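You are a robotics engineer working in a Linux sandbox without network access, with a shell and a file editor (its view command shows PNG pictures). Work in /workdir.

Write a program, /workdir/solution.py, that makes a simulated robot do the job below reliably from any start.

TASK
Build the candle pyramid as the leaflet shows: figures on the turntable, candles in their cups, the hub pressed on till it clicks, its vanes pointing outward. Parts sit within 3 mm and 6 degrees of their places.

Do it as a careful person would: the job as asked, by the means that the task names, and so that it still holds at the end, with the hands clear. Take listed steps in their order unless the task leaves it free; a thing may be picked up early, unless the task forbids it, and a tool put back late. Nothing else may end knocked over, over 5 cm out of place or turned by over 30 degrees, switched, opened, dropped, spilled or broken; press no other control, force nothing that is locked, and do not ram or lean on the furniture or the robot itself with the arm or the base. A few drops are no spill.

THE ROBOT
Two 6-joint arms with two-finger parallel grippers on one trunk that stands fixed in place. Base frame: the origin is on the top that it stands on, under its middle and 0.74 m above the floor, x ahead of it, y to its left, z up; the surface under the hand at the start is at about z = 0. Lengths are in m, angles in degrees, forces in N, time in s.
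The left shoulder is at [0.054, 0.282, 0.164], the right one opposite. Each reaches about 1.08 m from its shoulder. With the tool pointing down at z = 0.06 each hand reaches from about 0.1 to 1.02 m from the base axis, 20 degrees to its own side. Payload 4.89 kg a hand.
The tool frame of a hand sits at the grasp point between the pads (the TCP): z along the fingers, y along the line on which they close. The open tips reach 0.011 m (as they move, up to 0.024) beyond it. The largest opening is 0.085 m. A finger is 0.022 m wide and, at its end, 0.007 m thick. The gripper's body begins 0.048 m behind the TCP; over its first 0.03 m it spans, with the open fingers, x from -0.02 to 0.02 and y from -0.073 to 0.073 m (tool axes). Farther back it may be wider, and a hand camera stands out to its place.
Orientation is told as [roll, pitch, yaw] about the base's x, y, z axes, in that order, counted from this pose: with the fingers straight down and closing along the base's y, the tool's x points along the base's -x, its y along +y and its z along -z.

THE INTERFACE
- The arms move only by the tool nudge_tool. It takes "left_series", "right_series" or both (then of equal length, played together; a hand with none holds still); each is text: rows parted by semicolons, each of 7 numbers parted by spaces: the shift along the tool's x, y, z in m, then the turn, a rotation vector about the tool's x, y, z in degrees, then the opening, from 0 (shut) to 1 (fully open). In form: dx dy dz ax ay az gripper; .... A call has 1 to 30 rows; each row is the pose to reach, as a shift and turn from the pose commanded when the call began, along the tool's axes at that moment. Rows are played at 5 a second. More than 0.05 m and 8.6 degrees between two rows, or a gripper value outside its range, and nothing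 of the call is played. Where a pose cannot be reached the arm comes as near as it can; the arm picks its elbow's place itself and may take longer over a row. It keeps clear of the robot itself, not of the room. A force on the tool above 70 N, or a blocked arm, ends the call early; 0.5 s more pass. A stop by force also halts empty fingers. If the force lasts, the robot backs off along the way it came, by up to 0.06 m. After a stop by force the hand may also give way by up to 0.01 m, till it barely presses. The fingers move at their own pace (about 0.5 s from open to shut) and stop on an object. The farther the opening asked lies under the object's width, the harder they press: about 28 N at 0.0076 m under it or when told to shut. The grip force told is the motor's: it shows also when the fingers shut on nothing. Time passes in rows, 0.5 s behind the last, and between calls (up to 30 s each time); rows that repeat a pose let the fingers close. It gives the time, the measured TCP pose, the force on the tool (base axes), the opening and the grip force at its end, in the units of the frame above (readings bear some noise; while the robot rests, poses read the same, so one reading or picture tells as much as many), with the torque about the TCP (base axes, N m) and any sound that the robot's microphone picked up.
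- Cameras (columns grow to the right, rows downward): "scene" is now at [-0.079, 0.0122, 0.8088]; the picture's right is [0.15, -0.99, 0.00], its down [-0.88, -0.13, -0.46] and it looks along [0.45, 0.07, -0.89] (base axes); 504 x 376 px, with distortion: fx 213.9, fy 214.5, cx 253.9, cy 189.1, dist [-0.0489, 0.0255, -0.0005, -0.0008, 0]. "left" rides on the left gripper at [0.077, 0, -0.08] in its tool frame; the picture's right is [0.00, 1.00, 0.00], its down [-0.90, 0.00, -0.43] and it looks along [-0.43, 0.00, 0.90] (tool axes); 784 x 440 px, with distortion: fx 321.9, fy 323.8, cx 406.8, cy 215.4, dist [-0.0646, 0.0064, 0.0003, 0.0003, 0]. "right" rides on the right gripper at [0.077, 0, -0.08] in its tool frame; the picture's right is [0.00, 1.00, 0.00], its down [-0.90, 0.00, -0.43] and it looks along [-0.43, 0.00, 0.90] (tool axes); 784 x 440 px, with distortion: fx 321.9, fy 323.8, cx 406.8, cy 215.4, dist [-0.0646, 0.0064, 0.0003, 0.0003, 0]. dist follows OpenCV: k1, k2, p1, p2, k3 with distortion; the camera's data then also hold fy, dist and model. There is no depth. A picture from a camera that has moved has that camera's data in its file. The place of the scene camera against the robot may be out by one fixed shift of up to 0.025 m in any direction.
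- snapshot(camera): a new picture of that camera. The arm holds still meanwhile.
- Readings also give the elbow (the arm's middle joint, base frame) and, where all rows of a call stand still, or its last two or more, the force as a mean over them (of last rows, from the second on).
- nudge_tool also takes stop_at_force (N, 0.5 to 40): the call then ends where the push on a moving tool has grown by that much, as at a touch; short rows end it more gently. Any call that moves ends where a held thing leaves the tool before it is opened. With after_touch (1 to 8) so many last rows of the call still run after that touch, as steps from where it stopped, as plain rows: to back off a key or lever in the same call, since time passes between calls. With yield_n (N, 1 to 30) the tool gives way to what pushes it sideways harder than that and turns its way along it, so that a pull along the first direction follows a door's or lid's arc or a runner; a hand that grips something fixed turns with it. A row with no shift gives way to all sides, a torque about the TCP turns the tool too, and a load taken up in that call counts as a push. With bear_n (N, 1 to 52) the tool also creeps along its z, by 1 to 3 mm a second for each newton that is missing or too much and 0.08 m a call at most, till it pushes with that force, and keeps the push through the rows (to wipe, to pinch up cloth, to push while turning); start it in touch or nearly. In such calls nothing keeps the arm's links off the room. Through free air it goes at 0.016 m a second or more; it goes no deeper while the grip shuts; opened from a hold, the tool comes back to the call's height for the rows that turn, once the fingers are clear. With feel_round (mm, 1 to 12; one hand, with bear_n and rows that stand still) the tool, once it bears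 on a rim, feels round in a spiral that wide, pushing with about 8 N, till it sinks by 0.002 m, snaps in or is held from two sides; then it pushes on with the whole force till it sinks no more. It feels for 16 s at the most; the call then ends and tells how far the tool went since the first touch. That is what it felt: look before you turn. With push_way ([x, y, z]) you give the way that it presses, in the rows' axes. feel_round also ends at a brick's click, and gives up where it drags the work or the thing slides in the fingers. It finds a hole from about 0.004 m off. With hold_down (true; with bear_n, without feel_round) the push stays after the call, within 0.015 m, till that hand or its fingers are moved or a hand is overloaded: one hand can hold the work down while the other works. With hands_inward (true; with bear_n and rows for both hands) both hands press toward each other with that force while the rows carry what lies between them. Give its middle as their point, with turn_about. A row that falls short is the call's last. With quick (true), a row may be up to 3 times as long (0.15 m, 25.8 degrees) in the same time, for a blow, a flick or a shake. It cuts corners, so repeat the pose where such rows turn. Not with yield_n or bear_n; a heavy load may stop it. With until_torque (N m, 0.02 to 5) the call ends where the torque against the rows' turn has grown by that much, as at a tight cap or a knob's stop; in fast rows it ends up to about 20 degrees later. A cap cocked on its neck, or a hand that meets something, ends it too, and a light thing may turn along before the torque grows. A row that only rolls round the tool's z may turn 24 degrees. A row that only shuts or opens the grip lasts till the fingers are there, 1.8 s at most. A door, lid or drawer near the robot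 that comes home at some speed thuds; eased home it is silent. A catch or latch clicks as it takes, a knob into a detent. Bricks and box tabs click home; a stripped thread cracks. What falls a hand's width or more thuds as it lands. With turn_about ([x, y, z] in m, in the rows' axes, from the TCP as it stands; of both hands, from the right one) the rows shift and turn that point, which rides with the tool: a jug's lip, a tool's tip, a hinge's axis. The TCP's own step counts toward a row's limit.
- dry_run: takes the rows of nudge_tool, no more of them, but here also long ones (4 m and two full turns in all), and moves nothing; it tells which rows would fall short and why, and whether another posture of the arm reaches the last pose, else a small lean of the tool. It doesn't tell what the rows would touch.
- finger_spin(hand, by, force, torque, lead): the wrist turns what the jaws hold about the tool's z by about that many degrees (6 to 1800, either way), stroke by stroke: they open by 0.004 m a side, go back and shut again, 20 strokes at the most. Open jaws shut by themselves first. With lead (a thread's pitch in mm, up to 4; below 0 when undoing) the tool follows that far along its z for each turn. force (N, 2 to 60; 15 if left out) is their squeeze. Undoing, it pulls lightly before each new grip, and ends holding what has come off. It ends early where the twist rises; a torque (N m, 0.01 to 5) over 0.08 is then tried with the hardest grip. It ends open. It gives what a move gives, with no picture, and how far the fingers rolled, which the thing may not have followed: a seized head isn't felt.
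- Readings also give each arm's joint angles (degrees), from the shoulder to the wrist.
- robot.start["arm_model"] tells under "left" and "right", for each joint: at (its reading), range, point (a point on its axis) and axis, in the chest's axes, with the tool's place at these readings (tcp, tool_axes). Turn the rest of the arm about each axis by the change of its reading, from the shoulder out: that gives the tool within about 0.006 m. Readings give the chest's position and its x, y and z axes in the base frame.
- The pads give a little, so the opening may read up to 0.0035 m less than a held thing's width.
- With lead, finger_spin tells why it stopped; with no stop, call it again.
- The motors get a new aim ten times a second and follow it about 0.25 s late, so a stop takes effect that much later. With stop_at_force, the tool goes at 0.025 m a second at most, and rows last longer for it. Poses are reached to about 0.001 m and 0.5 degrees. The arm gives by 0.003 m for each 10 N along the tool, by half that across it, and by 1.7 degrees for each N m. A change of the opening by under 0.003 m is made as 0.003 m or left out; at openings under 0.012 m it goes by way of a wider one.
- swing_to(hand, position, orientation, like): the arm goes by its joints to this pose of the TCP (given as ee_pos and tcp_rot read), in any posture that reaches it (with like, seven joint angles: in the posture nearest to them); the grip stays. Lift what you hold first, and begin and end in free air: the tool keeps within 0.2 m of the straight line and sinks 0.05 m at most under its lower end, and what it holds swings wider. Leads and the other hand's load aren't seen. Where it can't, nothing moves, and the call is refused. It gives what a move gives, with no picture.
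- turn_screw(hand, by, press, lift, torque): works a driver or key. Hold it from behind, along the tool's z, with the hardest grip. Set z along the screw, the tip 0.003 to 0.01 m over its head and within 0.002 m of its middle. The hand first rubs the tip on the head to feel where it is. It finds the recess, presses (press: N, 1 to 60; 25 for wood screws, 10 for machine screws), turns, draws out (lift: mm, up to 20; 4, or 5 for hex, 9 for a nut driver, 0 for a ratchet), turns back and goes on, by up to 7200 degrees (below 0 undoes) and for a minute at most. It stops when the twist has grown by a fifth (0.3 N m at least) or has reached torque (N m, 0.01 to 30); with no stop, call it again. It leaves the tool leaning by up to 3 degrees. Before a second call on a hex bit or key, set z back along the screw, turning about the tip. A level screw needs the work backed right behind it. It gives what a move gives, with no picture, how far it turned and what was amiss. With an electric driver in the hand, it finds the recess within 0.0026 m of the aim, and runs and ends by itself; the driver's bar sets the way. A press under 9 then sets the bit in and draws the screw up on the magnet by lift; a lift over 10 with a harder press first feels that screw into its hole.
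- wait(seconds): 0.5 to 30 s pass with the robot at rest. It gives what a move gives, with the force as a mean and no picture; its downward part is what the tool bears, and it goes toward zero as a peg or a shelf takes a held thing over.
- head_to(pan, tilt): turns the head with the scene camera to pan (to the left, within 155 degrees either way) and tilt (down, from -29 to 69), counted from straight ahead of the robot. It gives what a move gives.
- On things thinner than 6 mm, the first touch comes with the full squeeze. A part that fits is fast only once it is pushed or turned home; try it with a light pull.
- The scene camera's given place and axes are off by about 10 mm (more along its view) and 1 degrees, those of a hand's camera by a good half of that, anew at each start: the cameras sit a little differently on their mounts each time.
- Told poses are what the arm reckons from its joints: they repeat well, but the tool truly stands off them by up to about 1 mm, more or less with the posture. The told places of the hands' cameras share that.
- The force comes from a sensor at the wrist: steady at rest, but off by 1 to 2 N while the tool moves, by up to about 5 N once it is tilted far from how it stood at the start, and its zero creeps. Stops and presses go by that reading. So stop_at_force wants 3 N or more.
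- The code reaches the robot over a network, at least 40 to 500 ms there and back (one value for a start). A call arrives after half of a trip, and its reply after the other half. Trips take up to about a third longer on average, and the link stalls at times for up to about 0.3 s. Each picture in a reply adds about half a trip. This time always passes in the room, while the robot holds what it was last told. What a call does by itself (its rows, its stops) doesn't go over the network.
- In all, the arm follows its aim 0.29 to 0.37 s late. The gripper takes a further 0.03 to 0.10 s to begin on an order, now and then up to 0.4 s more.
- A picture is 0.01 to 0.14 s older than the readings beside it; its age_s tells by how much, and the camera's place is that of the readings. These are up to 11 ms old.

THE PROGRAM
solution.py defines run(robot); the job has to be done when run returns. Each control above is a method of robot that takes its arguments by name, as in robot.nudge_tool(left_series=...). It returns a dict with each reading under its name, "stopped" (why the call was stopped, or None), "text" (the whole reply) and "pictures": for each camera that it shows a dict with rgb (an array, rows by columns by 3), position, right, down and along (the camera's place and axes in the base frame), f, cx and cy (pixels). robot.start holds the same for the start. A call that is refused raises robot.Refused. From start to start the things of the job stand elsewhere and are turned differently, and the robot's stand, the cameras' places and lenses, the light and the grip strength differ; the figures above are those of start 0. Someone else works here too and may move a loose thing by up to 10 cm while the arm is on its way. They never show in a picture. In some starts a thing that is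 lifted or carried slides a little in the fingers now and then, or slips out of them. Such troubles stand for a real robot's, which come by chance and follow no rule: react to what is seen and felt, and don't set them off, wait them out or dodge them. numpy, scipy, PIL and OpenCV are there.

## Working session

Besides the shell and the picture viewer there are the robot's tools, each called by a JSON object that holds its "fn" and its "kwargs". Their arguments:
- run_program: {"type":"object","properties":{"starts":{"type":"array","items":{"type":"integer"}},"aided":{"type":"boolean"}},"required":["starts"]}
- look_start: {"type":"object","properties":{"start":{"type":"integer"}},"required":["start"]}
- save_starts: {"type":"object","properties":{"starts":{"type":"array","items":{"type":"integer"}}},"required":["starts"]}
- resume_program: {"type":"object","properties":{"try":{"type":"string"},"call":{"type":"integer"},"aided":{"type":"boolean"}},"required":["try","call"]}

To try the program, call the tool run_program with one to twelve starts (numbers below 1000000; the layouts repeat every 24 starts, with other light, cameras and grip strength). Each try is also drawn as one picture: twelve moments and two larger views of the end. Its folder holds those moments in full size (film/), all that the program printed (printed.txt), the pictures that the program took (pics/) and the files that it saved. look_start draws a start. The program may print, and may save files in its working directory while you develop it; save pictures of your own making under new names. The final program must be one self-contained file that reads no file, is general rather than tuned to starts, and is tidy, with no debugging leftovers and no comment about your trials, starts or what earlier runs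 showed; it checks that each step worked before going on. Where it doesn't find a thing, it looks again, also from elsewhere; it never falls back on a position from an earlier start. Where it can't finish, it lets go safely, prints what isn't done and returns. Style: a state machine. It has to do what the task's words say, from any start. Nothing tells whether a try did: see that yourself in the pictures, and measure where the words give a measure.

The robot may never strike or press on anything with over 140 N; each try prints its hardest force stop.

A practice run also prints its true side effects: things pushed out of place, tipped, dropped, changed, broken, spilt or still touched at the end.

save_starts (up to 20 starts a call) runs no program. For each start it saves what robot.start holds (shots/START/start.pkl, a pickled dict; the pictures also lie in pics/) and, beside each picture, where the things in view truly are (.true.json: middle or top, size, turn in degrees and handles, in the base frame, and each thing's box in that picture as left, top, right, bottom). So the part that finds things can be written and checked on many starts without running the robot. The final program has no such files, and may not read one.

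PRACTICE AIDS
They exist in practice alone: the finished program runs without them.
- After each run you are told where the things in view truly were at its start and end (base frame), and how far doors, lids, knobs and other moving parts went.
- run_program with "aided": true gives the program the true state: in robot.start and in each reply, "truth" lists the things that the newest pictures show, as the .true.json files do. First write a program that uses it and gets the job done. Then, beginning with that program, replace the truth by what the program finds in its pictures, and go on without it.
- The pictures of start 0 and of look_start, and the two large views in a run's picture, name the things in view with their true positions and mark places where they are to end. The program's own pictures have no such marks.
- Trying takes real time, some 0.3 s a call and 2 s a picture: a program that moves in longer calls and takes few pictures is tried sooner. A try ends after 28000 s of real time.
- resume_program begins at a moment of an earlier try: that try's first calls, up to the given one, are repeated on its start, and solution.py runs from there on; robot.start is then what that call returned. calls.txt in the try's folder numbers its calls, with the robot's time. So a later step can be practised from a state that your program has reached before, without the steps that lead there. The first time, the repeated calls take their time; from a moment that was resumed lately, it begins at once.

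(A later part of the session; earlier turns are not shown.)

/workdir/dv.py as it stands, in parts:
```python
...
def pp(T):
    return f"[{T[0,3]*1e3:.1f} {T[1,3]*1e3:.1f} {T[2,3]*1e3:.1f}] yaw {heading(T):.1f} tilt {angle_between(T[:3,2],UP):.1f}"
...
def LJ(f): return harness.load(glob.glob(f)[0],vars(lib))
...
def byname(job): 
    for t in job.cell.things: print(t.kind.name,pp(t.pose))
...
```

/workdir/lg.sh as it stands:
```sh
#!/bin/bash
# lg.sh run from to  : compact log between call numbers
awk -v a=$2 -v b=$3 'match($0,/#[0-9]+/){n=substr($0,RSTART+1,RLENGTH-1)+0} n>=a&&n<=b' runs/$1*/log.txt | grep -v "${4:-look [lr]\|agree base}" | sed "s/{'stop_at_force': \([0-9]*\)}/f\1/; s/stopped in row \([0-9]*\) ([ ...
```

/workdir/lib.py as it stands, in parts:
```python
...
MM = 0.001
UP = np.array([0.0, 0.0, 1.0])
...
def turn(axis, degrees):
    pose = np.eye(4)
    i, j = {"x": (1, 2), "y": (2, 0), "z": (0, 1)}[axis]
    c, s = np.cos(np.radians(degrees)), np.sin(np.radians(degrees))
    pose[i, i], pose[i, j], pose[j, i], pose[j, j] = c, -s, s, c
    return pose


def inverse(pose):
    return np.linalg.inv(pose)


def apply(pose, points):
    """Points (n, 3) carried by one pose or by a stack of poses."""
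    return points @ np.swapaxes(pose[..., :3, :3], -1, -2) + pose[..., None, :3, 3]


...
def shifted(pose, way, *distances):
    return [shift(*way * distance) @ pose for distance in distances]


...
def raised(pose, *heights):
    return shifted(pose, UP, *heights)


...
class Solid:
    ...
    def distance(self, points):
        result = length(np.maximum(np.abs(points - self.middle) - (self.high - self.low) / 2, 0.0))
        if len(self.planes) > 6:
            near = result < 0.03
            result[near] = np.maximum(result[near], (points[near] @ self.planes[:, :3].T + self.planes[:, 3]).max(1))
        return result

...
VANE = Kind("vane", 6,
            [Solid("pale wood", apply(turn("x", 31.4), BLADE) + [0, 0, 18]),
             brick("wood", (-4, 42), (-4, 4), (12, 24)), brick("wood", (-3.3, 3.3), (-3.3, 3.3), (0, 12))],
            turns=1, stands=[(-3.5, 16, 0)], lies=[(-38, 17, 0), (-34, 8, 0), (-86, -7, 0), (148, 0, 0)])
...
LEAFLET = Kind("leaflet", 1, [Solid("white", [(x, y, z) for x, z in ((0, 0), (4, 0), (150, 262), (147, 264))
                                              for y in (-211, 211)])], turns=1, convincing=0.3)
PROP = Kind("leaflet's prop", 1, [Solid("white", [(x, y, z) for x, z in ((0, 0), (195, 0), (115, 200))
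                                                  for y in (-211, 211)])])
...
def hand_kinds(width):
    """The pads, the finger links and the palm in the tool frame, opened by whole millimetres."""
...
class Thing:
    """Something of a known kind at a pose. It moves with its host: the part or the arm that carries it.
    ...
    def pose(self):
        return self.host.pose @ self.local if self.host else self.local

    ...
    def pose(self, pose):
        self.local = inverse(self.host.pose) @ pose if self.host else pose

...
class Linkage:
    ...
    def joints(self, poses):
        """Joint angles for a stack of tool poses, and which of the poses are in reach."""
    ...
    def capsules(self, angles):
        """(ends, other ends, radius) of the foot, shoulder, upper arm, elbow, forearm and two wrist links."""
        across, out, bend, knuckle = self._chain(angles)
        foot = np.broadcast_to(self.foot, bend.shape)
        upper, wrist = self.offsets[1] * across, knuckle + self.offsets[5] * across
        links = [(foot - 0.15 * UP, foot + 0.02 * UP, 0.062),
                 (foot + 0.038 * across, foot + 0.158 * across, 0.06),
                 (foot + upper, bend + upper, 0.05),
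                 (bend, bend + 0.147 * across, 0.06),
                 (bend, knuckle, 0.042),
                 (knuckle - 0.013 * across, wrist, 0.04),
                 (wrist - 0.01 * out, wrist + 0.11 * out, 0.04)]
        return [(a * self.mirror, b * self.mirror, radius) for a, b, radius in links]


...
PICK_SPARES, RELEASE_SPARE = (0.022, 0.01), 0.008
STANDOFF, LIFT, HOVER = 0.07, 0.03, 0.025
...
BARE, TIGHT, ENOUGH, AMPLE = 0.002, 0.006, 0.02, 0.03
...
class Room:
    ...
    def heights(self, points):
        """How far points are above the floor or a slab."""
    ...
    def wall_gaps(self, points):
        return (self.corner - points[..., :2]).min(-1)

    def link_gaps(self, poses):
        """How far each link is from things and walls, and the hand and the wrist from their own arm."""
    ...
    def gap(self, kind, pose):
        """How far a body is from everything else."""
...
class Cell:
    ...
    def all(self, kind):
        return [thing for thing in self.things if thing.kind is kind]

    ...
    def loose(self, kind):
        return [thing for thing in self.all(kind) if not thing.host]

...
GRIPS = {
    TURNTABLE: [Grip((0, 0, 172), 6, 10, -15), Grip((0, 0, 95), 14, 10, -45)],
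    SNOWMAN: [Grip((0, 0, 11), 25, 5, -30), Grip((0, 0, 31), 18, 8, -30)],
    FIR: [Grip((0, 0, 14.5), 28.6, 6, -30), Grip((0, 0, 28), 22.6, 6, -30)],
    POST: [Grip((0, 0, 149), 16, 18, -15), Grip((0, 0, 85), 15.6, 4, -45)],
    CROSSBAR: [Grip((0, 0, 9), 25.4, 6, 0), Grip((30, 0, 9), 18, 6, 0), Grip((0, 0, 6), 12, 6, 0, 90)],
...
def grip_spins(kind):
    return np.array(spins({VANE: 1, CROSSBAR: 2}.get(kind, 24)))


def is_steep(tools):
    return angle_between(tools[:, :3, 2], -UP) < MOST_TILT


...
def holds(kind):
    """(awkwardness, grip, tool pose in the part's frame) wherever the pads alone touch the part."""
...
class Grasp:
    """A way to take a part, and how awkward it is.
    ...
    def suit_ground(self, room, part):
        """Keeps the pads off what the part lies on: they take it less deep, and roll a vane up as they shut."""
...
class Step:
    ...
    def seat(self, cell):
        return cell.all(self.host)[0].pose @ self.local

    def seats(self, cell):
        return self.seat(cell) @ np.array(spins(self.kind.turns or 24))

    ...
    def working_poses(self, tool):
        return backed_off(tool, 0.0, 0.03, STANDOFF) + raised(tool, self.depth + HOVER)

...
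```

```bash
cd /workdir && cat dv.py harness.py && ls runs | tail -12 && ls runs/030_start100 | grep job | tr '\n' ' '
```

```text
import pickle,glob,time,sys
from lib import *
import lib
np.set_printoptions(suppress=True,precision=4,linewidth=200)
def mount0(side):
    x=np.load('/workdir/cal0.npy'); m=x[:6] if side=='left' else x[6:12]
    return motion(m,np.zeros(3))
def raw(f):
    d=pickle.load(open(f,'rb')); side=list(d['pictures'])[0]; return d,side,d['pictures'][side]
_T={}
def ld(f,mount=None,table=None):
    d,side,p=raw(f)
    if mount is None: mount=mount0(side)
    if table is None:
        if side not in _T: _T[side]=table_tint(raw(sorted(glob.glob(f'/workdir/runs/005_start0/base_{side}*.pkl'))[0])[2]['rgb'])
        table=_T[side]
    s=Shot(p,mount,table,[]); s.rgb=p['rgb']; s.d=d; s.side=side; return s
def save(im,f='/workdir/v/m.png'): cv2.imwrite(f,np.ascontiguousarray(im[...,::-1]))
def hs(l):
    h=max(i.shape[0] for i in l); return np.hstack([np.pad(i,((0,h-i.shape[0]),(0,4),(0,0))) for i in l])
def vs(l):
    h=max(i.shape[1] for i in l); return np.vstack([np.pad(i,((0,4),(0,h-i.shape[1]),(0,0))) for i in l])
def overlay(shot,things,others=(),scale=3,box=None,pad=15,found=True,size=None):
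    E=[Edges(shot,t,others,2) for t in things]
    P=[shot.project(apply(e.thing.pose,e.points)) for e in E]
    A=np.concatenate(P+[np.zeros((0,2))])
    if box is None: box=[*np.maximum(A.min(0)-pad,0).astype(int),*np.minimum(A.max(0)+pad,shot.size).astype(int)] if len(A) else [0,0,*shot.size]
    if size: scale=min(size[0]/(box[2]-box[0]),size[1]/(box[3]-box[1]))
    rgb=getattr(shot,'rgb',None)
    if rgb is None: rgb=shot.image.clip(0,255).astype(np.uint8)
    im=cv2.resize(rgb[box[1]:box[3],box[0]:box[2]],None,fx=scale,fy=scale,interpolation=cv2.INTER_CUBIC)
    f=lambda p:tuple(int(round(v)) for v in (p-box[:2]+0.5)*scale-0.5)
    for e,p in zip(E,P):
        for a,b,w,g in zip(p,e.found,e.weights,e.agreement):
            cv2.circle(im,f(a),1 if scale>2 else 0,(0,255,255) if g>0.5 else (255,0,255),-1)
    return np.ascontiguousarray(im[::-1,::-1])
def pp(T):
    return f"[{T[0,3]*1e3:.1f} {T[1,3]*1e3:.1f} {T[2,3]*1e3:.1f}] yaw {heading(T):.1f} tilt {angle_between(T[:3,2],UP):.1f}"
def ortho(s,o,ax,ay,w,h,res,step=0.01):
    X,Y=np.meshgrid(np.arange(-w,w,res),np.arange(h[1],h[0],-res))
    uv=s.project(np.array(o)+X[...,None]*np.array(ax)+Y[...,None]*np.array(ay))
    im=sample(s.rgb,uv).copy(); ov=im.copy()
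    for k in np.arange(-int(w/step),int(w/step)+1):
        u=int(round((k*step+w)/res)); cv2.line(ov,(u,0),(u,9999),(0,255,255),1); cv2.putText(im,str(int(round(k*step*1000))),(u+1,10),0,0.33,(255,255,0))
    for k in np.arange(int(h[0]/step),int(h[1]/step)+1):
        v=int(round((h[1]-k*step)/res)); cv2.line(ov,(0,v),(9999,v),(0,255,255),1); cv2.putText(im,str(int(round(k*step*1000))),(1,v-1),0,0.33,(255,255,0))
    return cv2.addWeighted(im,0.85,ov,0.15,0)
import harness
def LJ(f): return harness.load(glob.glob(f)[0],vars(lib))
def LS(f):
    d=LJ(f); s=Shot(d['picture'],d['mount'],d['table'],d['hands']); s.rgb=d['picture']['rgb']; s.job=d['job']; s.side=d['side']; s.truth=d['truth']; return s
def byname(job): 
    for t in job.cell.things: print(t.kind.name,pp(t.pose))
def survey_shots(run):
    job=LJ(f'runs/{run}*/job_*CHOOSE.pkl') if 0 else harness.load(sorted(glob.glob(f'runs/{run}/job_*CHOOSE.pkl'))[0],vars(lib))
    n=sorted(glob.glob(f'runs/{run}/job_*CHOOSE.pkl'))[0].split('_')[-2]
    S=[LS(f) for f in sorted(glob.glob(f'runs/{run}/shot_*.pkl')) if f[-8:-4]<=n]
    for s in S: s.pose=s.told@job.cell.arms[s.side=='left'].mount
    return job,S
def pairs(run):
    """(job after, two shots) for every two-view measurement"""
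    fs=sorted(glob.glob(f'runs/{run}*/shot_*.pkl')); N=[int(f[-8:-4]) for f in fs]
    for i in range(len(fs)-1):
        if N[i+1]==N[i]+1: yield N[i],fs[i],fs[i+1]
def pair(run,n,fit=True):
    S=[LS(f'runs/{run}*/shot_{k:04d}.pkl') for k in (n,n+1)]; j=S[1].job; c=j.cell
    harness.upgrade(j,vars(lib))
    if fit: c.track(S,[j.part])
    return j,S
def zoom(s,things,others,at,r,size=380):
    c=s.project(at); r=int(r/length(s.local(at))*322); box=[max(0,int(c[0])-r),max(0,int(c[1])-r),min(784,int(c[0])+r),min(440,int(c[1])+r)]
    return overlay(s,things,others,box=box,size=(size,size))
"""dev wrapper: logs, pickles shots and the job's state"""
import pickle,io,time,glob,os,sys,traceback,json
import numpy as np
np.set_printoptions(suppress=True)
def pp(T):
    return f"[{T[0,3]*1e3:.1f} {T[1,3]*1e3:.1f} {T[2,3]*1e3:.1f}] yaw {np.degrees(np.arctan2(T[1,0],T[0,0])):.1f} tilt {np.degrees(np.arccos(np.clip(T[2,2],-1,1))):.1f}"
def kinds(G): return {v.name:v for v in G.values() if isinstance(v,G['Kind'])}
def dumps(obj,G):
    K=kinds(G); HK={id(k):(w,i) for w in range(86) for i,k in enumerate(G['hand_kinds'](w))}
    class P(pickle.Pickler):
        def persistent_id(s,o):
            if isinstance(o,G['Kind']): return ('hand',)+HK[id(o)] if id(o) in HK else ('kind',o.name)
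            if isinstance(o,Proxy): return ('robot',)
            if isinstance(o,G['State']): return ('state',o.name)
            if isinstance(o,type) and G.get(o.__name__) is o and o.__module__==G['Kind'].__module__: return ('class',o.__name__)
    b=io.BytesIO(); P(b).dump(obj); return b.getvalue()
def load(f,G,robot=None):
    K=kinds(G)
    class U(pickle.Unpickler):
        def persistent_load(s,p):
            return {'hand':lambda:G['hand_kinds'](p[1])[p[2]],'kind':lambda:K[p[1]],'robot':lambda:robot,'state':lambda:G['State'][p[1]],'class':lambda:G[p[1]]}[p[0]]()
    return U(open(f,'rb')).load()
class Proxy:
    def __init__(s,r,log): s.r=r; s.start=r.start; s.Refused=r.Refused; s.n=0; s.log=log; s.truth=None
    def __getattr__(s,name):
        def call(**kw):
            t=time.time(); r=getattr(s.r,name)(**kw); s.n+=1; s.last=r
            if name=='nudge_tool':
                side='left' if 'left_series' in kw else 'right'
                extra={k:v for k,v in r.items() if not k.startswith(('left_','right_','chest','head','left j','right j','stopped in')) and k not in('t','text','stopped','pictures','truth')}
                s.log(f"    #{s.n} {side[0]} {kw[side+'_series'].count(';')+1}r",{k:v for k,v in kw.items() if 'series' not in k} or '',f"t{r['t']}",r[side+'_ee_pos'],'F',r[side+'_contact_force'],'w',r[side+'_grip_width'],(r['stopped'] or '')[:110],extra or '',f'({time.time()-t:.1f}s)')
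            if name=='dry_run' and 'short' in r['text']: s.log(f'    #{s.n} dry',r['text'][:200])
            return r
        return call
def upgrade(job,G):
    for s,n in zip(job.steps,G['leaflet_steps']()):
        s.__dict__.update({k:v for k,v in n.__dict__.items() if k!='part'})
        if s.part: s.part.rest=s.rest
    if job.grasp and not hasattr(job.grasp,'uses'): job.grasp.uses=0
    if job.grasp and not hasattr(job.grasp,'pick'): job.grasp.pick=job.grasp.tool; job.grasp.stopover=None
    if not hasattr(job,'rim'): job.rim=job.step and job.step.depth
def drive(robot,G,resume=None,stop=None):
    f=open('log.txt','w'); t0=time.time()
    def log(*a): print(*a,file=f,flush=True)
    P=Proxy(robot,log); G['print']=lambda *a:(log('PRINT',*a),print(*a)); G['_log']=log
    if resume: job=load(resume,G,P); P.n=int(os.path.basename(resume).split('_')[1])
    else: job=G['Job'](P)
    upgrade(job,G)
    os.makedirs('d',exist_ok=True)
    look=G['Cell'].look
    def look2(cell,arm):
        aim=arm.aim; s=look(cell,arm); s.n=P.n
        open(f'shot_{P.n:04d}.pkl','wb').write(dumps(dict(picture=P.last['pictures'][arm.side],mount=arm.mount,table=arm.table,hands=s.hands,job=job,side=arm.side,truth=P.last.get('truth')),G))
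        log(f'    #{P.n} look {arm.side[0]}',pp(arm.pose),'off aim',np.round((arm.pose-aim)[:3,3]*1e3,1)); return s
    G['Cell'].look=look2
    agree=G['agreement']
    def agree2(thing,shots,others,**k):
        a=agree(thing,shots,others,**k); who=[sys._getframe(i).f_code.co_name for i in (1,2,3)]
        if not {'search','calibrate','best_agreeing','find_spin'}&set(who) and not (k and a>0.6): log(f'      agree {thing.kind.name} {a:.2f}',pp(thing.pose))
        return a
    G['agreement']=agree2
    measure=G['Job'].measure
    def measure2(job,*a,**k):
        old=job.part.local; measure(job,*a,**k); seat=job.step.seat_for(job.cell,job.part); d=G['difference'](seat,job.part.pose); h=G['difference'](old,job.part.local)
        log('      off seat',np.round(d[:3]*1e3,2),np.round(np.degrees(d[3:]),1),'change',np.round(h[:3]*1e3,1),np.round(np.degrees(h[3:]),1)); return seat
    G['Job'].measure=measure2
    if os.path.exists('/workdir/drop.txt'):
        chance=eval(open('/workdir/drop.txt').read()); rng=np.random.default_rng(int(abs(sum(robot.start['pictures']['left']['rgb'][:9,:9].ravel().tolist()))) if robot.start.get('pictures',{}).get('left') else chance.get('seed',0))
        play=G['Arm'].play; dropped=set()
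        def play2(arm,poses,**o):
            if job.state.name=='CARRY' and job.cell.load(arm) and job.step not in dropped and rng.random()<chance.get(job.part.kind.name,0):
                dropped.add(job.step); poses=list(poses); play(arm,poses[:1+int(rng.random()*chance.get('far',0.8)*len(poses))])
                log('FORCED DROP',job.part.kind.name,pp(job.part.pose))
                for arm.opening in (min(0.085,arm.width+0.012),0.0): play(arm,[arm.aim]*3)
                arm.reply['stopped']='forced drop'; return False
            return play(arm,poses,**o)
        G['Arm'].play=play2
    examine=G['Cell'].examine
    def examine2(cell,thing):
        r=examine(cell,thing); log('EXAMINED',thing.kind.name,pp(thing.pose),'->',[(pp(t.pose),np.round(G['Rotation'].from_matrix(t.pose[:3,:3]).as_euler('xyz',degrees=True))) for t in r]); return r
    G['Cell'].examine=examine2
    for arm in job.cell.arms: arm.reply={k:v for k,v in arm.reply.items() if k not in('pictures','arm_model')}
    try:
        while job.state.name!='DONE':
            open(f'job_{P.n:04d}_{job.state.name}.pkl','wb').write(dumps(job,G))
            log(f'{job.state.name} #{P.n} {job.step.kind.name if job.step else ""} real {time.time()-t0:.0f} cpu {time.process_time():.0f}')
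            if stop and stop(job): break
            job.advance()
    except Exception:
        log(traceback.format_exc()); print(traceback.format_exc()[-900:])
    print('done',sum(bool(s.part) for s in job.steps),'calls',P.n,f'real {time.time()-t0:.0f} cpu {time.process_time():.0f}')
029_start91
029_start93
030_start100
030_start101
030_start102
030_start103
030_start94
030_start95
030_start96
030_start97
030_start98
030_start99
job_0000_SURVEY.pkl job_0050_APPROACH.pkl job_0050_CHOOSE.pkl job_0054_GRIP.pkl job_0060_CARRY.pkl job_0065_LINE_UP.pkl job_0070_ENTER.pkl job_0071_INSERT.pkl job_0074_RELEASE.pkl job_0076_CHECK.pkl job_0078_APPROACH.pkl job_0078_CHOOSE.pkl job_0088_GRIP.pkl job_0094_CARRY.pkl job_0103_LINE_UP.pkl job_0108_ENTER.pkl job_0109_INSERT.pkl job_0112_RELEASE.pkl job_0114_CHECK.pkl job_0116_APPROACH.pkl job_0116_CHOOSE.pkl job_0125_GRIP.pkl job_0131_CARRY.pkl job_0135_LINE_UP.pkl job_0140_ENTER.pkl job_0141_INSERT.pkl job_0144_RELEASE.pkl job_0146_CHECK.pkl job_0148_APPROACH.pkl job_0148_CHOOSE.pkl job_0155_GRIP.pkl job_0161_CARRY.pkl job_0167_LINE_UP.pkl job_0172_ENTER.pkl job_0173_INSERT.pkl job_0176_RELEASE.pkl job_0178_CHECK.pkl job_0180_APPROACH.pkl job_0180_CHOOSE.pkl job_0187_GRIP.pkl job_0193_CARRY.pkl job_0199_LINE_UP.pkl job_0207_ENTER.pkl job_0208_INSERT.pkl job_0211_RELEASE.pkl job_0213_CHECK.pkl job_0215_APPROACH.pkl job_0215_CHOOSE.pkl job_0223_GRIP.pkl job_0229_CARRY.pkl job_0235_LINE_UP.pkl job_0240_ENTER.pkl job_0241_THREAD.pkl job_0242_LINE_UP.pkl job_0244_ENTER.pkl job_0247_INSERT.pkl job_0250_RELEASE.pkl job_0252_CHECK.pkl job_0254_APPROACH.pkl job_0254_CHOOSE.pkl job_0261_GRIP.pkl job_0267_CARRY.pkl job_0276_LINE_UP.pkl job_0287_ENTER.pkl job_0288_INSERT.pkl job_0291_RELEASE.pkl job_0293_CHECK.pkl job_0295_APPROACH.pkl job_0295_CHOOSE.pkl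 job_0302_GRIP.pkl job_0308_CARRY.pkl job_0312_LINE_UP.pkl job_0317_ENTER.pkl job_0318_INSERT.pkl job_0321_RELEASE.pkl job_0323_CHECK.pkl job_0325_APPROACH.pkl job_0325_CHOOSE.pkl job_0333_GRIP.pkl job_0339_CARRY.pkl job_0346_LINE_UP.pkl job_0354_ENTER.pkl job_0355_INSERT.pkl job_0358_RELEASE.pkl job_0360_CHECK.pkl job_0362_APPROACH.pkl job_0362_CHOOSE.pkl job_0369_GRIP.pkl job_0375_CARRY.pkl job_0379_LINE_UP.pkl job_0384_ENTER.pkl job_0385_INSERT.pkl job_0388_RELEASE.pkl job_0390_CHECK.pkl job_0392_APPROACH.pkl job_0392_CHOOSE.pkl job_0400_GRIP.pkl job_0403_RECOVER.pkl job_0404_INSPECT.pkl job_0422_CHOOSE.pkl job_0422_SEEK.pkl job_0442_APPROACH.pkl job_0447_GRIP.pkl job_0453_SET_DOWN.pkl job_0459_CHOOSE.pkl job_0459_SEEK.pkl job_0489_APPROACH.pkl job_0494_GRIP.pkl job_0500_CARRY.pkl job_0504_RECOVER.pkl job_0506_INSPECT.pkl job_0523_CHOOSE.pkl job_0523_SEEK.pkl job_0541_APPROACH.pkl job_0546_GRIP.pkl job_0552_SET_DOWN.pkl job_0559_CHOOSE.pkl job_0559_SEEK.pkl job_0578_APPROACH.pkl job_0583_GRIP.pkl job_0589_CARRY.pkl job_0594_LINE_UP.pkl job_0599_ENTER.pkl job_0600_INSERT.pkl job_0603_RELEASE.pkl job_0605_PRESS.pkl job_0613_CHECK.pkl job_0615_APPROACH.pkl job_0615_CHOOSE.pkl job_0622_GRIP.pkl job_0628_SET_DOWN.pkl job_0635_CHOOSE.pkl job_0635_SEEK.pkl job_0653_APPROACH.pkl job_0658_GRIP.pkl job_0664_CARRY.pkl job_0669_LINE_UP.pkl job_0674_ENTER.pkl job_0675_INSERT.pkl job_0678_RELEASE.pkl job_0680_CHECK.pkl job_0682_APPROACH.pkl job_0682_CHOOSE.pkl job_0689_GRIP.pkl job_0695_CARRY.pkl job_0699_LINE_UP.pkl job_0704_ENTER.pkl job_0705_INSERT.pkl job_0708_RELEASE.pkl job_0710_CHECK.pkl job_0712_APPROACH.pkl job_0712_CHOOSE.pkl job_0719_GRIP.pkl job_0725_CARRY.pkl job_0729_LINE_UP.pkl job_0734_ENTER.pkl job_0735_INSERT.pkl job_0738_RELEASE.pkl job_0740_CHECK.pkl job_0742_APPROACH.pkl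 job_0742_CHOOSE.pkl job_0749_GRIP.pkl job_0755_CARRY.pkl job_0760_LINE_UP.pkl job_0765_ENTER.pkl job_0766_INSERT.pkl job_0769_RELEASE.pkl job_0771_CHECK.pkl job_0773_APPROACH.pkl job_0773_CHOOSE.pkl job_0780_GRIP.pkl job_0786_CARRY.pkl job_0791_LINE_UP.pkl job_0796_ENTER.pkl job_0797_INSERT.pkl job_0800_RELEASE.pkl job_0802_CHECK.pkl job_0804_APPROACH.pkl job_0804_CHOOSE.pkl job_0808_INSPECT.pkl job_0808_RECOVER.pkl job_0823_APPROACH.pkl job_0823_CHOOSE.pkl job_0825_INSPECT.pkl job_0825_RECOVER.pkl job_0839_APPROACH.pkl job_0839_CHOOSE.pkl job_0841_INSPECT.pkl job_0841_RECOVER.pkl job_0855_APPROACH.pkl job_0855_CHOOSE.pkl job_0857_INSPECT.pkl job_0857_RECOVER.pkl job_0871_APPROACH.pkl job_0871_CHOOSE.pkl job_0873_INSPECT.pkl job_0873_RECOVER.pkl job_0887_APPROACH.pkl job_0887_CHOOSE.pkl job_0889_INSPECT.pkl job_0889_RECOVER.pkl job_0903_APPROACH.pkl job_0903_CHOOSE.pkl job_0905_INSPECT.pkl job_0905_RECOVER.pkl job_0919_APPROACH.pkl job_0919_CHOOSE.pkl job_0921_INSPECT.pkl job_0921_RECOVER.pkl job_0935_APPROACH.pkl job_0935_CHOOSE.pkl job_0937_INSPECT.pkl job_0937_RECOVER.pkl job_0951_APPROACH.pkl job_0951_CHOOSE.pkl job_0953_INSPECT.pkl job_0953_RECOVER.pkl job_0967_APPROACH.pkl job_0967_CHOOSE.pkl job_0969_INSPECT.pkl job_0969_RECOVER.pkl job_0983_APPROACH.pkl job_0983_CHOOSE.pkl job_0985_FINISH.pkl job_0985_SET_DOWN.pkl 
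```

```bash
cd /workdir && cat runs/030_start100/printed.txt | tail -30; ls v/world*.pkl vw | tr '\n' ' '
```

```text
GRIP: the hub is not where it was
CARRY: the right arm was held up: forced drop
The hub has slipped out.
APPROACH: there is no way to take the vane
APPROACH: there is no way to take the vane
APPROACH: there is no way to take the vane
APPROACH: there is no way to take the vane
APPROACH: there is no way to take the vane
APPROACH: there is no way to take the vane
APPROACH: there is no way to take the vane
APPROACH: there is no way to take the vane
APPROACH: there is no way to take the vane
APPROACH: there is no way to take the vane
APPROACH: there is no way to take the vane
APPROACH: there is no way to take the vane
Not in place: vane.
done 16 calls 985 real 6473 cpu 1440
v/world0.pkl v/world1.pkl v/world10.pkl v/world11.pkl v/world12.pkl v/world13.pkl v/world14.pkl v/world15.pkl v/world16.pkl v/world17.pkl v/world18.pkl v/world19.pkl v/world2.pkl v/world20.pkl v/world21.pkl v/world22.pkl v/world23.pkl v/world3.pkl v/world4.pkl v/world5.pkl v/world6.pkl v/world7.pkl v/world8.pkl v/world9.pkl  vw: world0.pkl world1.pkl world10.pkl world11.pkl world12.pkl world13.pkl world14.pkl world15.pkl world16.pkl world17.pkl world18.pkl world19.pkl world2.pkl world20.pkl world21.pkl world22.pkl world23.pkl world3.pkl world4.pkl world5.pkl world6.pkl world7.pkl world8.pkl world9.pkl 
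```

```bash
cd /workdir && export OMP_NUM_THREADS=1 && cat > why.py <<'EOF'
from dv import *
LN=[f'{l}-{w}' for l in ('shoulder','upper','elbow','fore','wr1','wr2') for w in ('things','wall')]+[f'{h}~{l}' for l in ('foot','shoulder','upper','elbow') for h in ('hand','wrist')]+['wrist-floor']
def why(cell,arm,room,poses,width,extra=()):
    poses=np.array(poses); ang,ok=room.linkage.joints(poses)
    if not ok.all():
        bad=((ang<room.linkage.limits[:,0])|(ang>room.linkage.limits[:,1])).any(0); return -1,'reach'+''.join(map(str,np.where(bad)[0]))
    G=(room.link_gaps(poses)+room.allowance).min(1); R=[(G.min(),LN[G.argmin()])]
    for (kind,local,w),n in zip([(k,np.eye(4),w) for k,w in zip(hand_kinds(round(width/MM)),(6,2,2))]+list(extra),('pads','links','palm','load')):
        for i,p in enumerate(poses):
            g=room.gap(kind,p@local); R.append((w*g,n,i,kind,p@local))
    r=min(R,key=lambda r:r[0])
    if len(r)>2 and r[0]<AMPLE:
        kind,p=r[3:]; C=apply(p,kind.corners); o=[(room.heights(C).min(),'floor'),(room.wall_gaps(C).min(),'wall')]
        for t in cell.things+[Thing(PROP,l.pose) for l in cell.all(LEAFLET)]:
            if t.host is arm or t is getattr(room,'without',None): continue
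            o.append((min(s.distance(apply(inverse(p)@t.pose,t.kind.skin)).min() for s in kind.solids),t.kind.name))
        m=min(o); nm=m[1] if m[0]<r[0]/{'pads':6,'load':1}.get(r[1],2)+1e-4 else 'robot'
        return r[0],f'{r[1]}{r[2]}/{nm[:7]}'
    return r[:2]
f=lambda a:f'{a[0]*1e3:.0f}' if a[0]>=TIGHT else f'{max(a[0]*1e3,-99):.0f}{a[1]}'
def table(cell,step,part,every=1):
    print('  ',part.kind.name,pp(part.pose),np.round(Rotation.from_matrix(part.pose[:3,:3]).as_euler('xyz',degrees=True)),'seat',pp(step.seat(cell)))
    for arm in cell.arms:
        room=cell.room(arm,without=part); room.without=part; o=[]
        for cost,grip,tool in holds(part.kind)[::every]:
            best=None
            tools=grip_spins(part.kind)@tool
            for each in tools[is_steep(part.pose@tools)]:
                g=Grasp(arm,each,grip,cost)
                if not g.suit_ground(room,part): a=(-2,'ground')
                else:
                    p=part.pose@g.pick
                    a=max(why(cell,arm,room,shifted(p,way,0,.03,STANDOFF)+raised(p,LIFT),g.width+PICK_SPARES[1]) for way in (-p[:3,2],UP))
                best=max(best or a,a)
            if best is None: continue
            b=max(why(cell,arm,room,step.working_poses(s@tool),grip.width*MM+RELEASE_SPARE) for s in step.seats(cell))
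            t=turn('x',-grip.roll)@tool
            o.append(f"g{GRIPS[part.kind].index(grip)}{'b'*int(t[1,1]<0)} {np.degrees(np.arctan2(-t[0,2]*t[1,1],-t[2,2])):.0f}: {f(best)} > {f(b)}")
        print('    ',arm.side[0],' | '.join(o))
EOF
cat > t.py <<'EOF'
from dv import *
import why
j=LJ('runs/030_start100/job_0823_APPROACH.pkl'); c=j.cell
byname(j)
for p in c.loose(VANE): why.table(c,j.step,p)
j=LJ('runs/030_start100/job_0622_GRIP.pkl'); print(pp(j.part.pose), j.grasp.cost, j.arm.side)
EOF
python t.py; ./lg.sh 030_start100 615 660; ./lg.sh 030_start100 804 825
```

```text
base [306.3 -65.4 -0.2] yaw 97.5 tilt 0.0
turntable [306.5 -65.4 15.4] yaw 97.4 tilt 0.1
leaflet [462.0 101.0 1.4] yaw 2.2 tilt 0.5
candle [368.2 -112.9 15.5] yaw -99.5 tilt 0.0
candle [353.8 -3.5 15.7] yaw -24.4 tilt 0.0
candle [258.8 -127.3 15.7] yaw 80.8 tilt 0.0
candle [244.5 -17.9 15.7] yaw 129.4 tilt 0.0
post [296.9 6.0 15.9] yaw 127.0 tilt 0.0
post [315.7 -136.8 15.8] yaw 144.4 tilt 0.0
vane [322.5 -72.3 217.4] yaw -23.1 tilt 4.0
vane [308.9 -82.9 217.3] yaw -83.2 tilt 3.8
vane [111.2 -317.3 17.3] yaw 17.7 tilt 16.1
vane [304.8 -48.3 217.3] yaw 96.5 tilt 3.6
vane [321.0 -55.2 217.5] yaw 36.8 tilt 3.6
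crossbar [306.5 -65.3 170.0] yaw 97.6 tilt 0.0
fir [273.8 -69.7 42.8] yaw -66.2 tilt 0.1
snowman [339.3 -61.2 42.7] yaw -25.3 tilt 0.1
long rack [328.4 112.3 0.0] yaw 98.0 tilt 0.0
long rack [315.8 202.5 0.0] yaw -82.1 tilt 0.0
long rack [322.0 157.5 0.0] yaw 97.9 tilt 0.0
long rack [309.4 247.9 0.0] yaw 98.5 tilt 0.0
long rack [296.3 338.8 0.0] yaw -82.1 tilt 0.0
long rack [302.7 292.9 0.0] yaw -81.5 tilt 0.0
vane rack [72.5 -199.9 0.0] yaw -71.8 tilt 0.0
vane rack [369.8 -249.3 0.0] yaw -90.8 tilt 0.0
vane rack [91.8 -258.7 0.0] yaw -71.7 tilt 0.0
vane rack [111.2 -317.3 0.0] yaw 108.3 tilt 0.0
vane rack [369.0 -310.8 0.0] yaw 89.2 tilt 0.0
vane rack [368.0 -373.0 0.0] yaw 89.1 tilt 0.0
block [199.7 170.8 0.3] yaw -5.5 tilt 0.2
hub [306.8 -65.6 204.4] yaw -143.2 tilt 0.2
vane [293.0 -76.0 217.3] yaw -143.1 tilt 3.3
   vane [111.2 -317.3 17.3] yaw 17.7 tilt 16.1 [-3. 16. 18.] seat [290.8 -58.7 217.1] yaw 156.8 tilt 0.2
     r g0 -82: -99reach12 > -99reach5 | g0 -75: -99reach12 > 0pads0/hub | g0 -68: -99reach12 > 0pads0/hub | g0 -60: -99reach12 > 0pads0/vane | g0 -53: -99reach12 > 0pads0/vane | g0 -45: -99reach12 > 0palm0/vane | g0 -38: -99reach12 > 11 | g0 -30: -99reach12 > 12 | g0 -23: -99reach12 > 11 | g0b -23: -99reach5 > 39 | g0 -15: -99reach2 > 9 | g0b -15: -99reach5 > 32 | g0 -7: -99reach2 > 9 | g0b -7: -10hand~shoulder > 24 | g0 -0: -99reach2 > 16 | g0b 0: -99reach2 > 16 | g0 7: -55hand~shoulder > 24 | g0b 7: -99reach2 > 9 | g0 15: -35hand~shoulder > 32 | g0b 15: -99reach2 > 9 | g0 23: -14hand~shoulder > 39 | g0b 23: -99reach12 > 11 | g0b 30: -99reach12 > 12 | g0b 38: -99reach125 > 11 | g0b 45: -99reach12 > 3pads0/vane | g0b 53: -99reach12 > 0pads0/vane | g0b 60: -99reach12 > 0pads0/vane | g0b 68: -99reach12 > 0pads0/hub | g0b 75: -99reach12 > 0pads0/hub | g0b 82: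 -99reach12 > 0pads0/hub
     l g0 -82: -99palm1/robot > -99reach5 | g0 -75: -99palm3/robot > -99reach5 | g0 -68: -99palm3/robot > -99reach5 | g0 -60: -99pads2/robot > -99reach5 | g0 -53: -99pads2/robot > 0pads0/vane | g0 -45: -99pads2/robot > 0palm0/vane | g0 -38: -99pads2/robot > 11 | g0 -30: -99pads2/robot > 12 | g0 -23: -99pads2/robot > 11 | g0b -23: -38wr1-things > -8elbow-wall | g0 -15: -99pads2/robot > 9 | g0b -15: -61palm3/robot > 11 | g0 -7: -99palm0/robot > 9 | g0b -7: -89palm3/robot > 24 | g0 -0: -99palm0/robot > 16 | g0b 0: -99palm3/robot > 16 | g0 7: -99palm0/robot > 24 | g0b 7: -99pads2/robot > 9 | g0 15: -99palm0/robot > 11 | g0b 15: -99pads2/robot > 9 | g0 23: -99palm0/robot > -8elbow-wall | g0b 23: -99pads2/robot > 11 | g0b 30: -99pads2/robot > 12 | g0b 38: -99pads2/robot > 11 | g0b 45: -99pads2/robot > 3pads0/vane | g0b 53: -99pads2/robot > 0pads0/vane | g0b 60: -99pads2/robot > 0pads0/vane | g0b 68: -99palm0/robot > 0pads0/hub | g0b 75: -99palm0/robot > -3wr1-wall | g0b 82: -99palm0/robot > -21wr1-wall
[91.8 -258.7 17.0] yaw 17.8 tilt 16.1 3.275217108307544 right
agree hub 0.93 [306.6 -66.6 204.6] yaw -143.1 tilt 0.6
off seat [ 0.18 -0.11  0.33] [-0.3 -0.5 -0.5] change [ 0.5 -0.6 -1. ] [-0.3 -0.7  0.1]
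CHOOSE #615 hub real 3960 cpu 843
APPROACH #615 vane real 3960 cpu 843
#617 r 26r  t1431.7 [0.4508, -0.3494, 0.5799] F [0.6, 0.9, -0.5] w 0.0   
#619 l 17r  t1436.1 [0.4791, 0.2402, 0.5807] F [0.3, -0.4, 0.1] w 0.0853   
#620 r 5r  t1457.7 [0.4509, -0.3495, 0.5799] F [0.7, 0.4, 0.0] w 0.0299   
#622 r 19r  t1462.5 [0.164, -0.2297, 0.1049] F [0.4, 1.2, -0.1] w 0.0299   
GRIP #622 vane real 4050 cpu 863
agree vane 0.89 [92.5 -258.5 17.0] yaw 17.9 tilt 15.4
#624 r 17r f8 t1466.8 [0.1235, -0.2464, 0.0511] F [-0.2, 2.1, 0.1] w 0.0299   
agree vane 0.76 [92.1 -258.6 16.9] yaw 17.9 tilt 15.9
#626 r 3r f8 t1468.4 [0.1232, -0.2454, 0.0503] F [-0.1, 1.4, 0.1] w 0.0299   
#627 r 5r  t1470.5 [0.1232, -0.2455, 0.0502] F [0.4, 1.4, -0.3] w 0.0079   
#628 r 9r f8 t1472.9 [0.1227, -0.2458, 0.0793] F [-0.1, 1.7, -0.6] w 0.0079   
SET_DOWN #628 vane real 4058 cpu 864
#630 r 30r  t1480.6 [0.494, -0.2494, 0.1235] F [0.3, 0.4, 0.3] w 0.0079   
#631 r 16r  t1484.5 [0.5777, -0.4499, 0.0936] F [2.5, 0.3, -3.7] w 0.0079   
#632 r 6r f4 t1486.4 [0.5778, -0.4496, 0.0763] F [2.9, 0.2, -3.6] w 0.0079   
#633 r 26r f4 t1492.2 [0.5778, -0.4502, 0.0523] F [2.8, 0.3, -3.6] w 0.0079   
#634 r 5r  t1494.2 [0.5777, -0.4502, 0.0522] F [2.9, 0.5, -3.1] w 0.0155   
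#635 r 16r f8 t1498.0 [0.5189, -0.4426, 0.0894] F [2.8, 0.3, -4.0] w 0.0155   
CHOOSE #635 vane real 4076 cpu 865
SEEK #635 vane real 4076 cpu 865
#637 r 30r  t1505.0 [0.4476, -0.3479, 0.5815] F [1.5, 0.2, 0.2] w 0.0155   
#638 r 5r  t1507.3 [0.4476, -0.3479, 0.5815] F [1.0, 0.1, -0.2] w 0.0853   
#640 r 12r  t1510.7 [0.5225, -0.4294, 0.2532] F [0.5, 0.2, 1.1] w 0.0853   
#643 r 16r  t1515.2 [0.5792, -0.5087, 0.2454] F [0.8, 0.4, 0.1] w 0.0853   
#646 r 15r  t1521.8 [0.5313, -0.4383, 0.1482] F [0.9, 0.4, 0.1] w 0.0853   
#649 r 16r  t1526.2 [0.5774, -0.4819, 0.1489] F [0.5, 0.8, 0.3] w 0.0853   
#652 r 29r  t1533.2 [0.578, -0.3954, 0.149] F [1.1, 0.1, -0.1] w 0.0853   
EXAMINED vane [608.2 -475.8 1.3] yaw 122.2 tilt 33.6 -> [('[608.6 -476.1 1.4] yaw 122.2 tilt 33.5', array([-33.,   8., 122.]))]
APPROACH #653 vane real 4122 cpu 872
#655 r 20r  t1540.8 [0.4484, -0.3481, 0.579] F [0.7, 0.5, -0.2] w 0.0853   
#656 r 5r  t1572.9 [0.4485, -0.3482, 0.5789] F [0.7, 0.5, -0.5] w 0.0302   
#658 r 17r  t1577.3 [0.5622, -0.4672, 0.1001] F [1.8, -0.4, -0.5] w 0.0302   
GRIP #658 vane real 4258 cpu 904
agree vane 0.90 [608.9 -476.1 1.4] yaw 122.4 tilt 33.0
#660 r 18r f8 t1581.8 [0.5835, -0.4661, 0.0337] F [1.3, 0.0, -0.6] w 0.0302   
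agree vane 0.86 [323.2 -71.7 217.2] yaw -23.4 tilt 4.0
off seat [-0.18  0.5   0.03] [ 2.1  3.3 -0. ] change [ 0.4 -0.3  0.5] [ 2.6  3.4 -0.3]
CHOOSE #804 vane real 5195 cpu 1094
APPROACH #804 vane real 5195 cpu 1094
#806 r 14r  t2019.9 [0.4491, -0.35, 0.58] F [0.9, -0.2, -0.5] w 0.0155   
#808 l 20r  t2024.8 [0.4797, 0.2403, 0.5797] F [0.9, -0.3, -0.4] w 0.0853   
PRINT APPROACH: there is no way to take the vane
RECOVER #808 vane real 5269 cpu 1117
INSPECT #808 vane real 5269 cpu 1117
#809 r 5r  t2049.6 [0.4492, -0.3499, 0.58] F [0.4, -0.1, -0.5] w 0.0853   
#811 r 13r  t2053.2 [0.2367, -0.1861, 0.3032] F [0.9, 0.1, -0.2] w 0.0853   
#814 r 14r  t2057.2 [0.4042, -0.1642, 0.3028] F [-0.5, 0.3, 0.1] w 0.0853   
#817 r 22r  t2062.8 [0.4505, -0.3502, 0.5798] F [0.7, 0.2, -0.6] w 0.0853   
#819 l 20r  t2067.8 [0.376, 0.0548, 0.3031] F [0.6, 0.0, 0.0] w 0.0853   
#822 l 5r  t2070.0 [0.4047, 0.0321, 0.3034] F [0.1, 0.7, 0.5] w 0.0853   
CHOOSE #823 vane real 5310 cpu 1122
APPROACH #823 vane real 5310 cpu 1122
#825 l 22r  t2078.8 [0.4791, 0.2393, 0.5808] F [1.2, 1.1, -0.2] w 0.0853   
PRINT APPROACH: there is no way to take the vane
RECOVER #825 vane real 5391 cpu 1147
INSPECT #825 vane real 5391 cpu 1147
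```

```bash
cd /workdir && export OMP_NUM_THREADS=1 && grep -n "VANE" src_028/h_steps.py; ls -d runs/*_start28 runs/*_start76; cat > t.py <<'EOF'
from dv import *
for r in glob.glob('runs/*_start28')+glob.glob('runs/*_start76'):
    print(r, open(r+'/printed.txt').read()[-300:])
    for f in sorted(glob.glob(r+'/job_*GRIP.pkl')):
        try: j=LJ(f)
        except Exception as e: print(e); break
        if j.part.kind is VANE:
            t=j.grasp.tool; print(f[-14:],pp(j.part.pose),j.arm.side,round(j.grasp.cost,1),np.round(t[:3,3]*1e3),np.round(t[:3,2],2),np.round(t[:3,1],2))
EOF
python t.py; cat top.py
```

```text
13:    VANE: [((18, 0, 18), 8, 4, 0), ((19.5, 0, 19), 8, 2, -15)],
72:        turns = spins({VANE: 1, CROSSBAR: 2}.get(part.kind, 24))
78:                   for back in range(1 + (part.kind is VANE))]
102:            + [Step(VANE, HUB, (17.5, 0, 12.6), 12, angle, sag=4) for angle in (0, 180, 60, 240, 120, 300)])
runs/021_start28
runs/028_start76
runs/021_start28 done 0 calls 50 real 188 cpu 50

runs/028_start76 e vane is not where it was
GRIP: the vane is not where it was
GRIP: the vane is not where it was
GRIP: the vane is not where it was
GRIP: the vane is not where it was
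GRIP: the vane is not where it was
GRIP: the vane is not where it was
Not in place: vane, vane.
done 15 calls 1457 real 3529 cpu 969

_0536_GRIP.pkl [90.5 -260.2 17.6] yaw 17.7 tilt 15.9 right 2.7 [26.  0. 37.] [-0.38  0.   -0.92] [0. 1. 0.]
_0568_GRIP.pkl [71.1 -201.0 17.5] yaw 17.5 tilt 15.6 right 1.7 [21. -0. 38.] [-0.13  0.   -0.99] [-0. -1.  0.]
_0598_GRIP.pkl [109.5 -318.8 17.9] yaw 17.6 tilt 15.7 right 3.9 [30.  0. 34.] [-0.61  0.   -0.79] [0. 1. 0.]
_0691_GRIP.pkl [366.5 -375.7 17.4] yaw -1.1 tilt 16.6 right 1.3 [18.  0. 38.] [ 0.  0. -1.] [0. 1. 0.]
_0744_GRIP.pkl [104.6 -297.8 17.9] yaw -1.3 tilt 16.4 right 5.4 [35.  0. 35.] [-0.71  0.   -0.71] [0. 1. 0.]
_0778_GRIP.pkl [104.0 -298.9 17.8] yaw -0.8 tilt 16.4 right 5.7 [35.  0. 35.] [-0.71  0.   -0.71] [0. 1. 0.]
_0812_GRIP.pkl [103.9 -299.0 17.8] yaw -0.8 tilt 16.4 right 7.0 [35.  0. 35.] [-0.71  0.   -0.71] [0. 1. 0.]
_0909_GRIP.pkl [368.0 -251.1 17.6] yaw -1.4 tilt 16.7 right 1.9 [23.  0. 37.] [-0.26  0.   -0.97] [0. 1. 0.]
_0955_GRIP.pkl [104.3 -297.9 17.8] yaw -0.9 tilt 16.5 right 5.6 [35.  0. 35.] [-0.71  0.   -0.71] [0. 1. 0.]
_0989_GRIP.pkl [103.8 -298.8 17.8] yaw -0.8 tilt 16.4 right 5.9 [35.  0. 35.] [-0.71  0.   -0.71] [0. 1. 0.]
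_1086_GRIP.pkl [366.9 -312.6 17.8] yaw -1.7 tilt 16.4 right 1.6 [21.  0. 38.] [-0.13  0.   -0.99] [0. 1. 0.]
_1117_GRIP.pkl [105.0 -299.6 17.9] yaw 1.1 tilt 16.3 right 6.1 [33.  0. 37.] [-0.61  0.   -0.79] [0. 1. 0.]
_1151_GRIP.pkl [103.9 -298.5 17.8] yaw -0.9 tilt 16.4 right 8.2 [35.  0. 35.] [-0.71  0.   -0.71] [0. 1. 0.]
_1249_GRIP.pkl [197.2 156.7 17.8] yaw -86.3 tilt 16.4 left 4.2 [18.  0. 38.] [ 0.  0. -1.] [0. 1. 0.]
_1348_GRIP.pkl [372.6 -290.9 17.8] yaw -6.7 tilt 16.3 right 3.3 [18.  0. 38.] [ 0.  0. -1.] [0. 1. 0.]
_1451_GRIP.pkl [104.5 -299.6 17.8] yaw 1.8 tilt 16.5 right 8.8 [33.  0. 37.] [-0.61  0.   -0.79] [0. 1. 0.]
from dv import *
import harness
K=harness.kinds(vars(lib))
COL={'pale wood':(230,200,140),'wood':(190,150,90),'walnut':(100,60,30),'brass':(220,190,40),'white':(250,250,250),'snow':(230,230,255),'steel':(120,120,140),'black':(0,0,0),'red':(220,0,0),'green':(0,140,0)}
def top(things,area,caps=(),s=620,label=''):
    im=np.full((int(.95*s),int(1.4*s),3),200,np.uint8)
    f=lambda p:np.int32(np.c_[(0.7-p[:,1])*s,(0.8-p[:,0])*s])
    cv2.rectangle(im,*map(tuple,f(area).tolist()),(170,200,160),-1)
    for x in np.arange(-.1,.8,.1): cv2.line(im,*map(tuple,f(np.array([[x,-1],[x,1]])).tolist()),(150,170,150))
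    for x in np.arange(-.7,.8,.1): cv2.line(im,*map(tuple,f(np.array([[-1,x],[1,x]])).tolist()),(150,170,150))
    S=sorted([(apply(t.pose,so.corners),so.colour) for t in things for so in t.kind.solids],key=lambda a:a[0][:,2].max())
    for P,c in S:
        h=cv2.convexHull(f(P)); cv2.fillPoly(im,[h],COL[c]); cv2.polylines(im,[h],True,(60,60,60))
    for y in (.282,-.282): cv2.circle(im,tuple(f(np.array([[.054,y]]))[0].tolist()),2,(0,0,255),-1)
    for a,b,r in caps:
        P=np.concatenate([circle(r*1e3,0)*1e-3+e for e in (a,b)]); cv2.polylines(im,[cv2.convexHull(f(P))],True,(0,60,200))
    cv2.putText(im,label,(5,20),0,.7,(0,0,0),2)
    return im
if __name__=='__main__':
    I=[]
    for L in sys.argv[1:]:
        W,A=pickle.load(open(f'v/world{L}.pkl','rb')); st=pickle.load(open(f'shots/{L}/start.pkl','rb'))
        caps=[]
        for side in ('left','right'):
            l=Linkage(st['arm_model'][side],np.array(st['chest position'])); caps+=[(a[0],b[0],r) for a,b,r in l.capsules(l.joints(tool_pose(np.array([.45,-.35,.58])*l.mirror)[None])[0])[:2]]
        I.append(top([Thing(K[n],p) for n,p in W],A,caps,s=450,label=L))
    save(vs([hs(I[i:i+3]) for i in range(0,len(I),3)]))
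```

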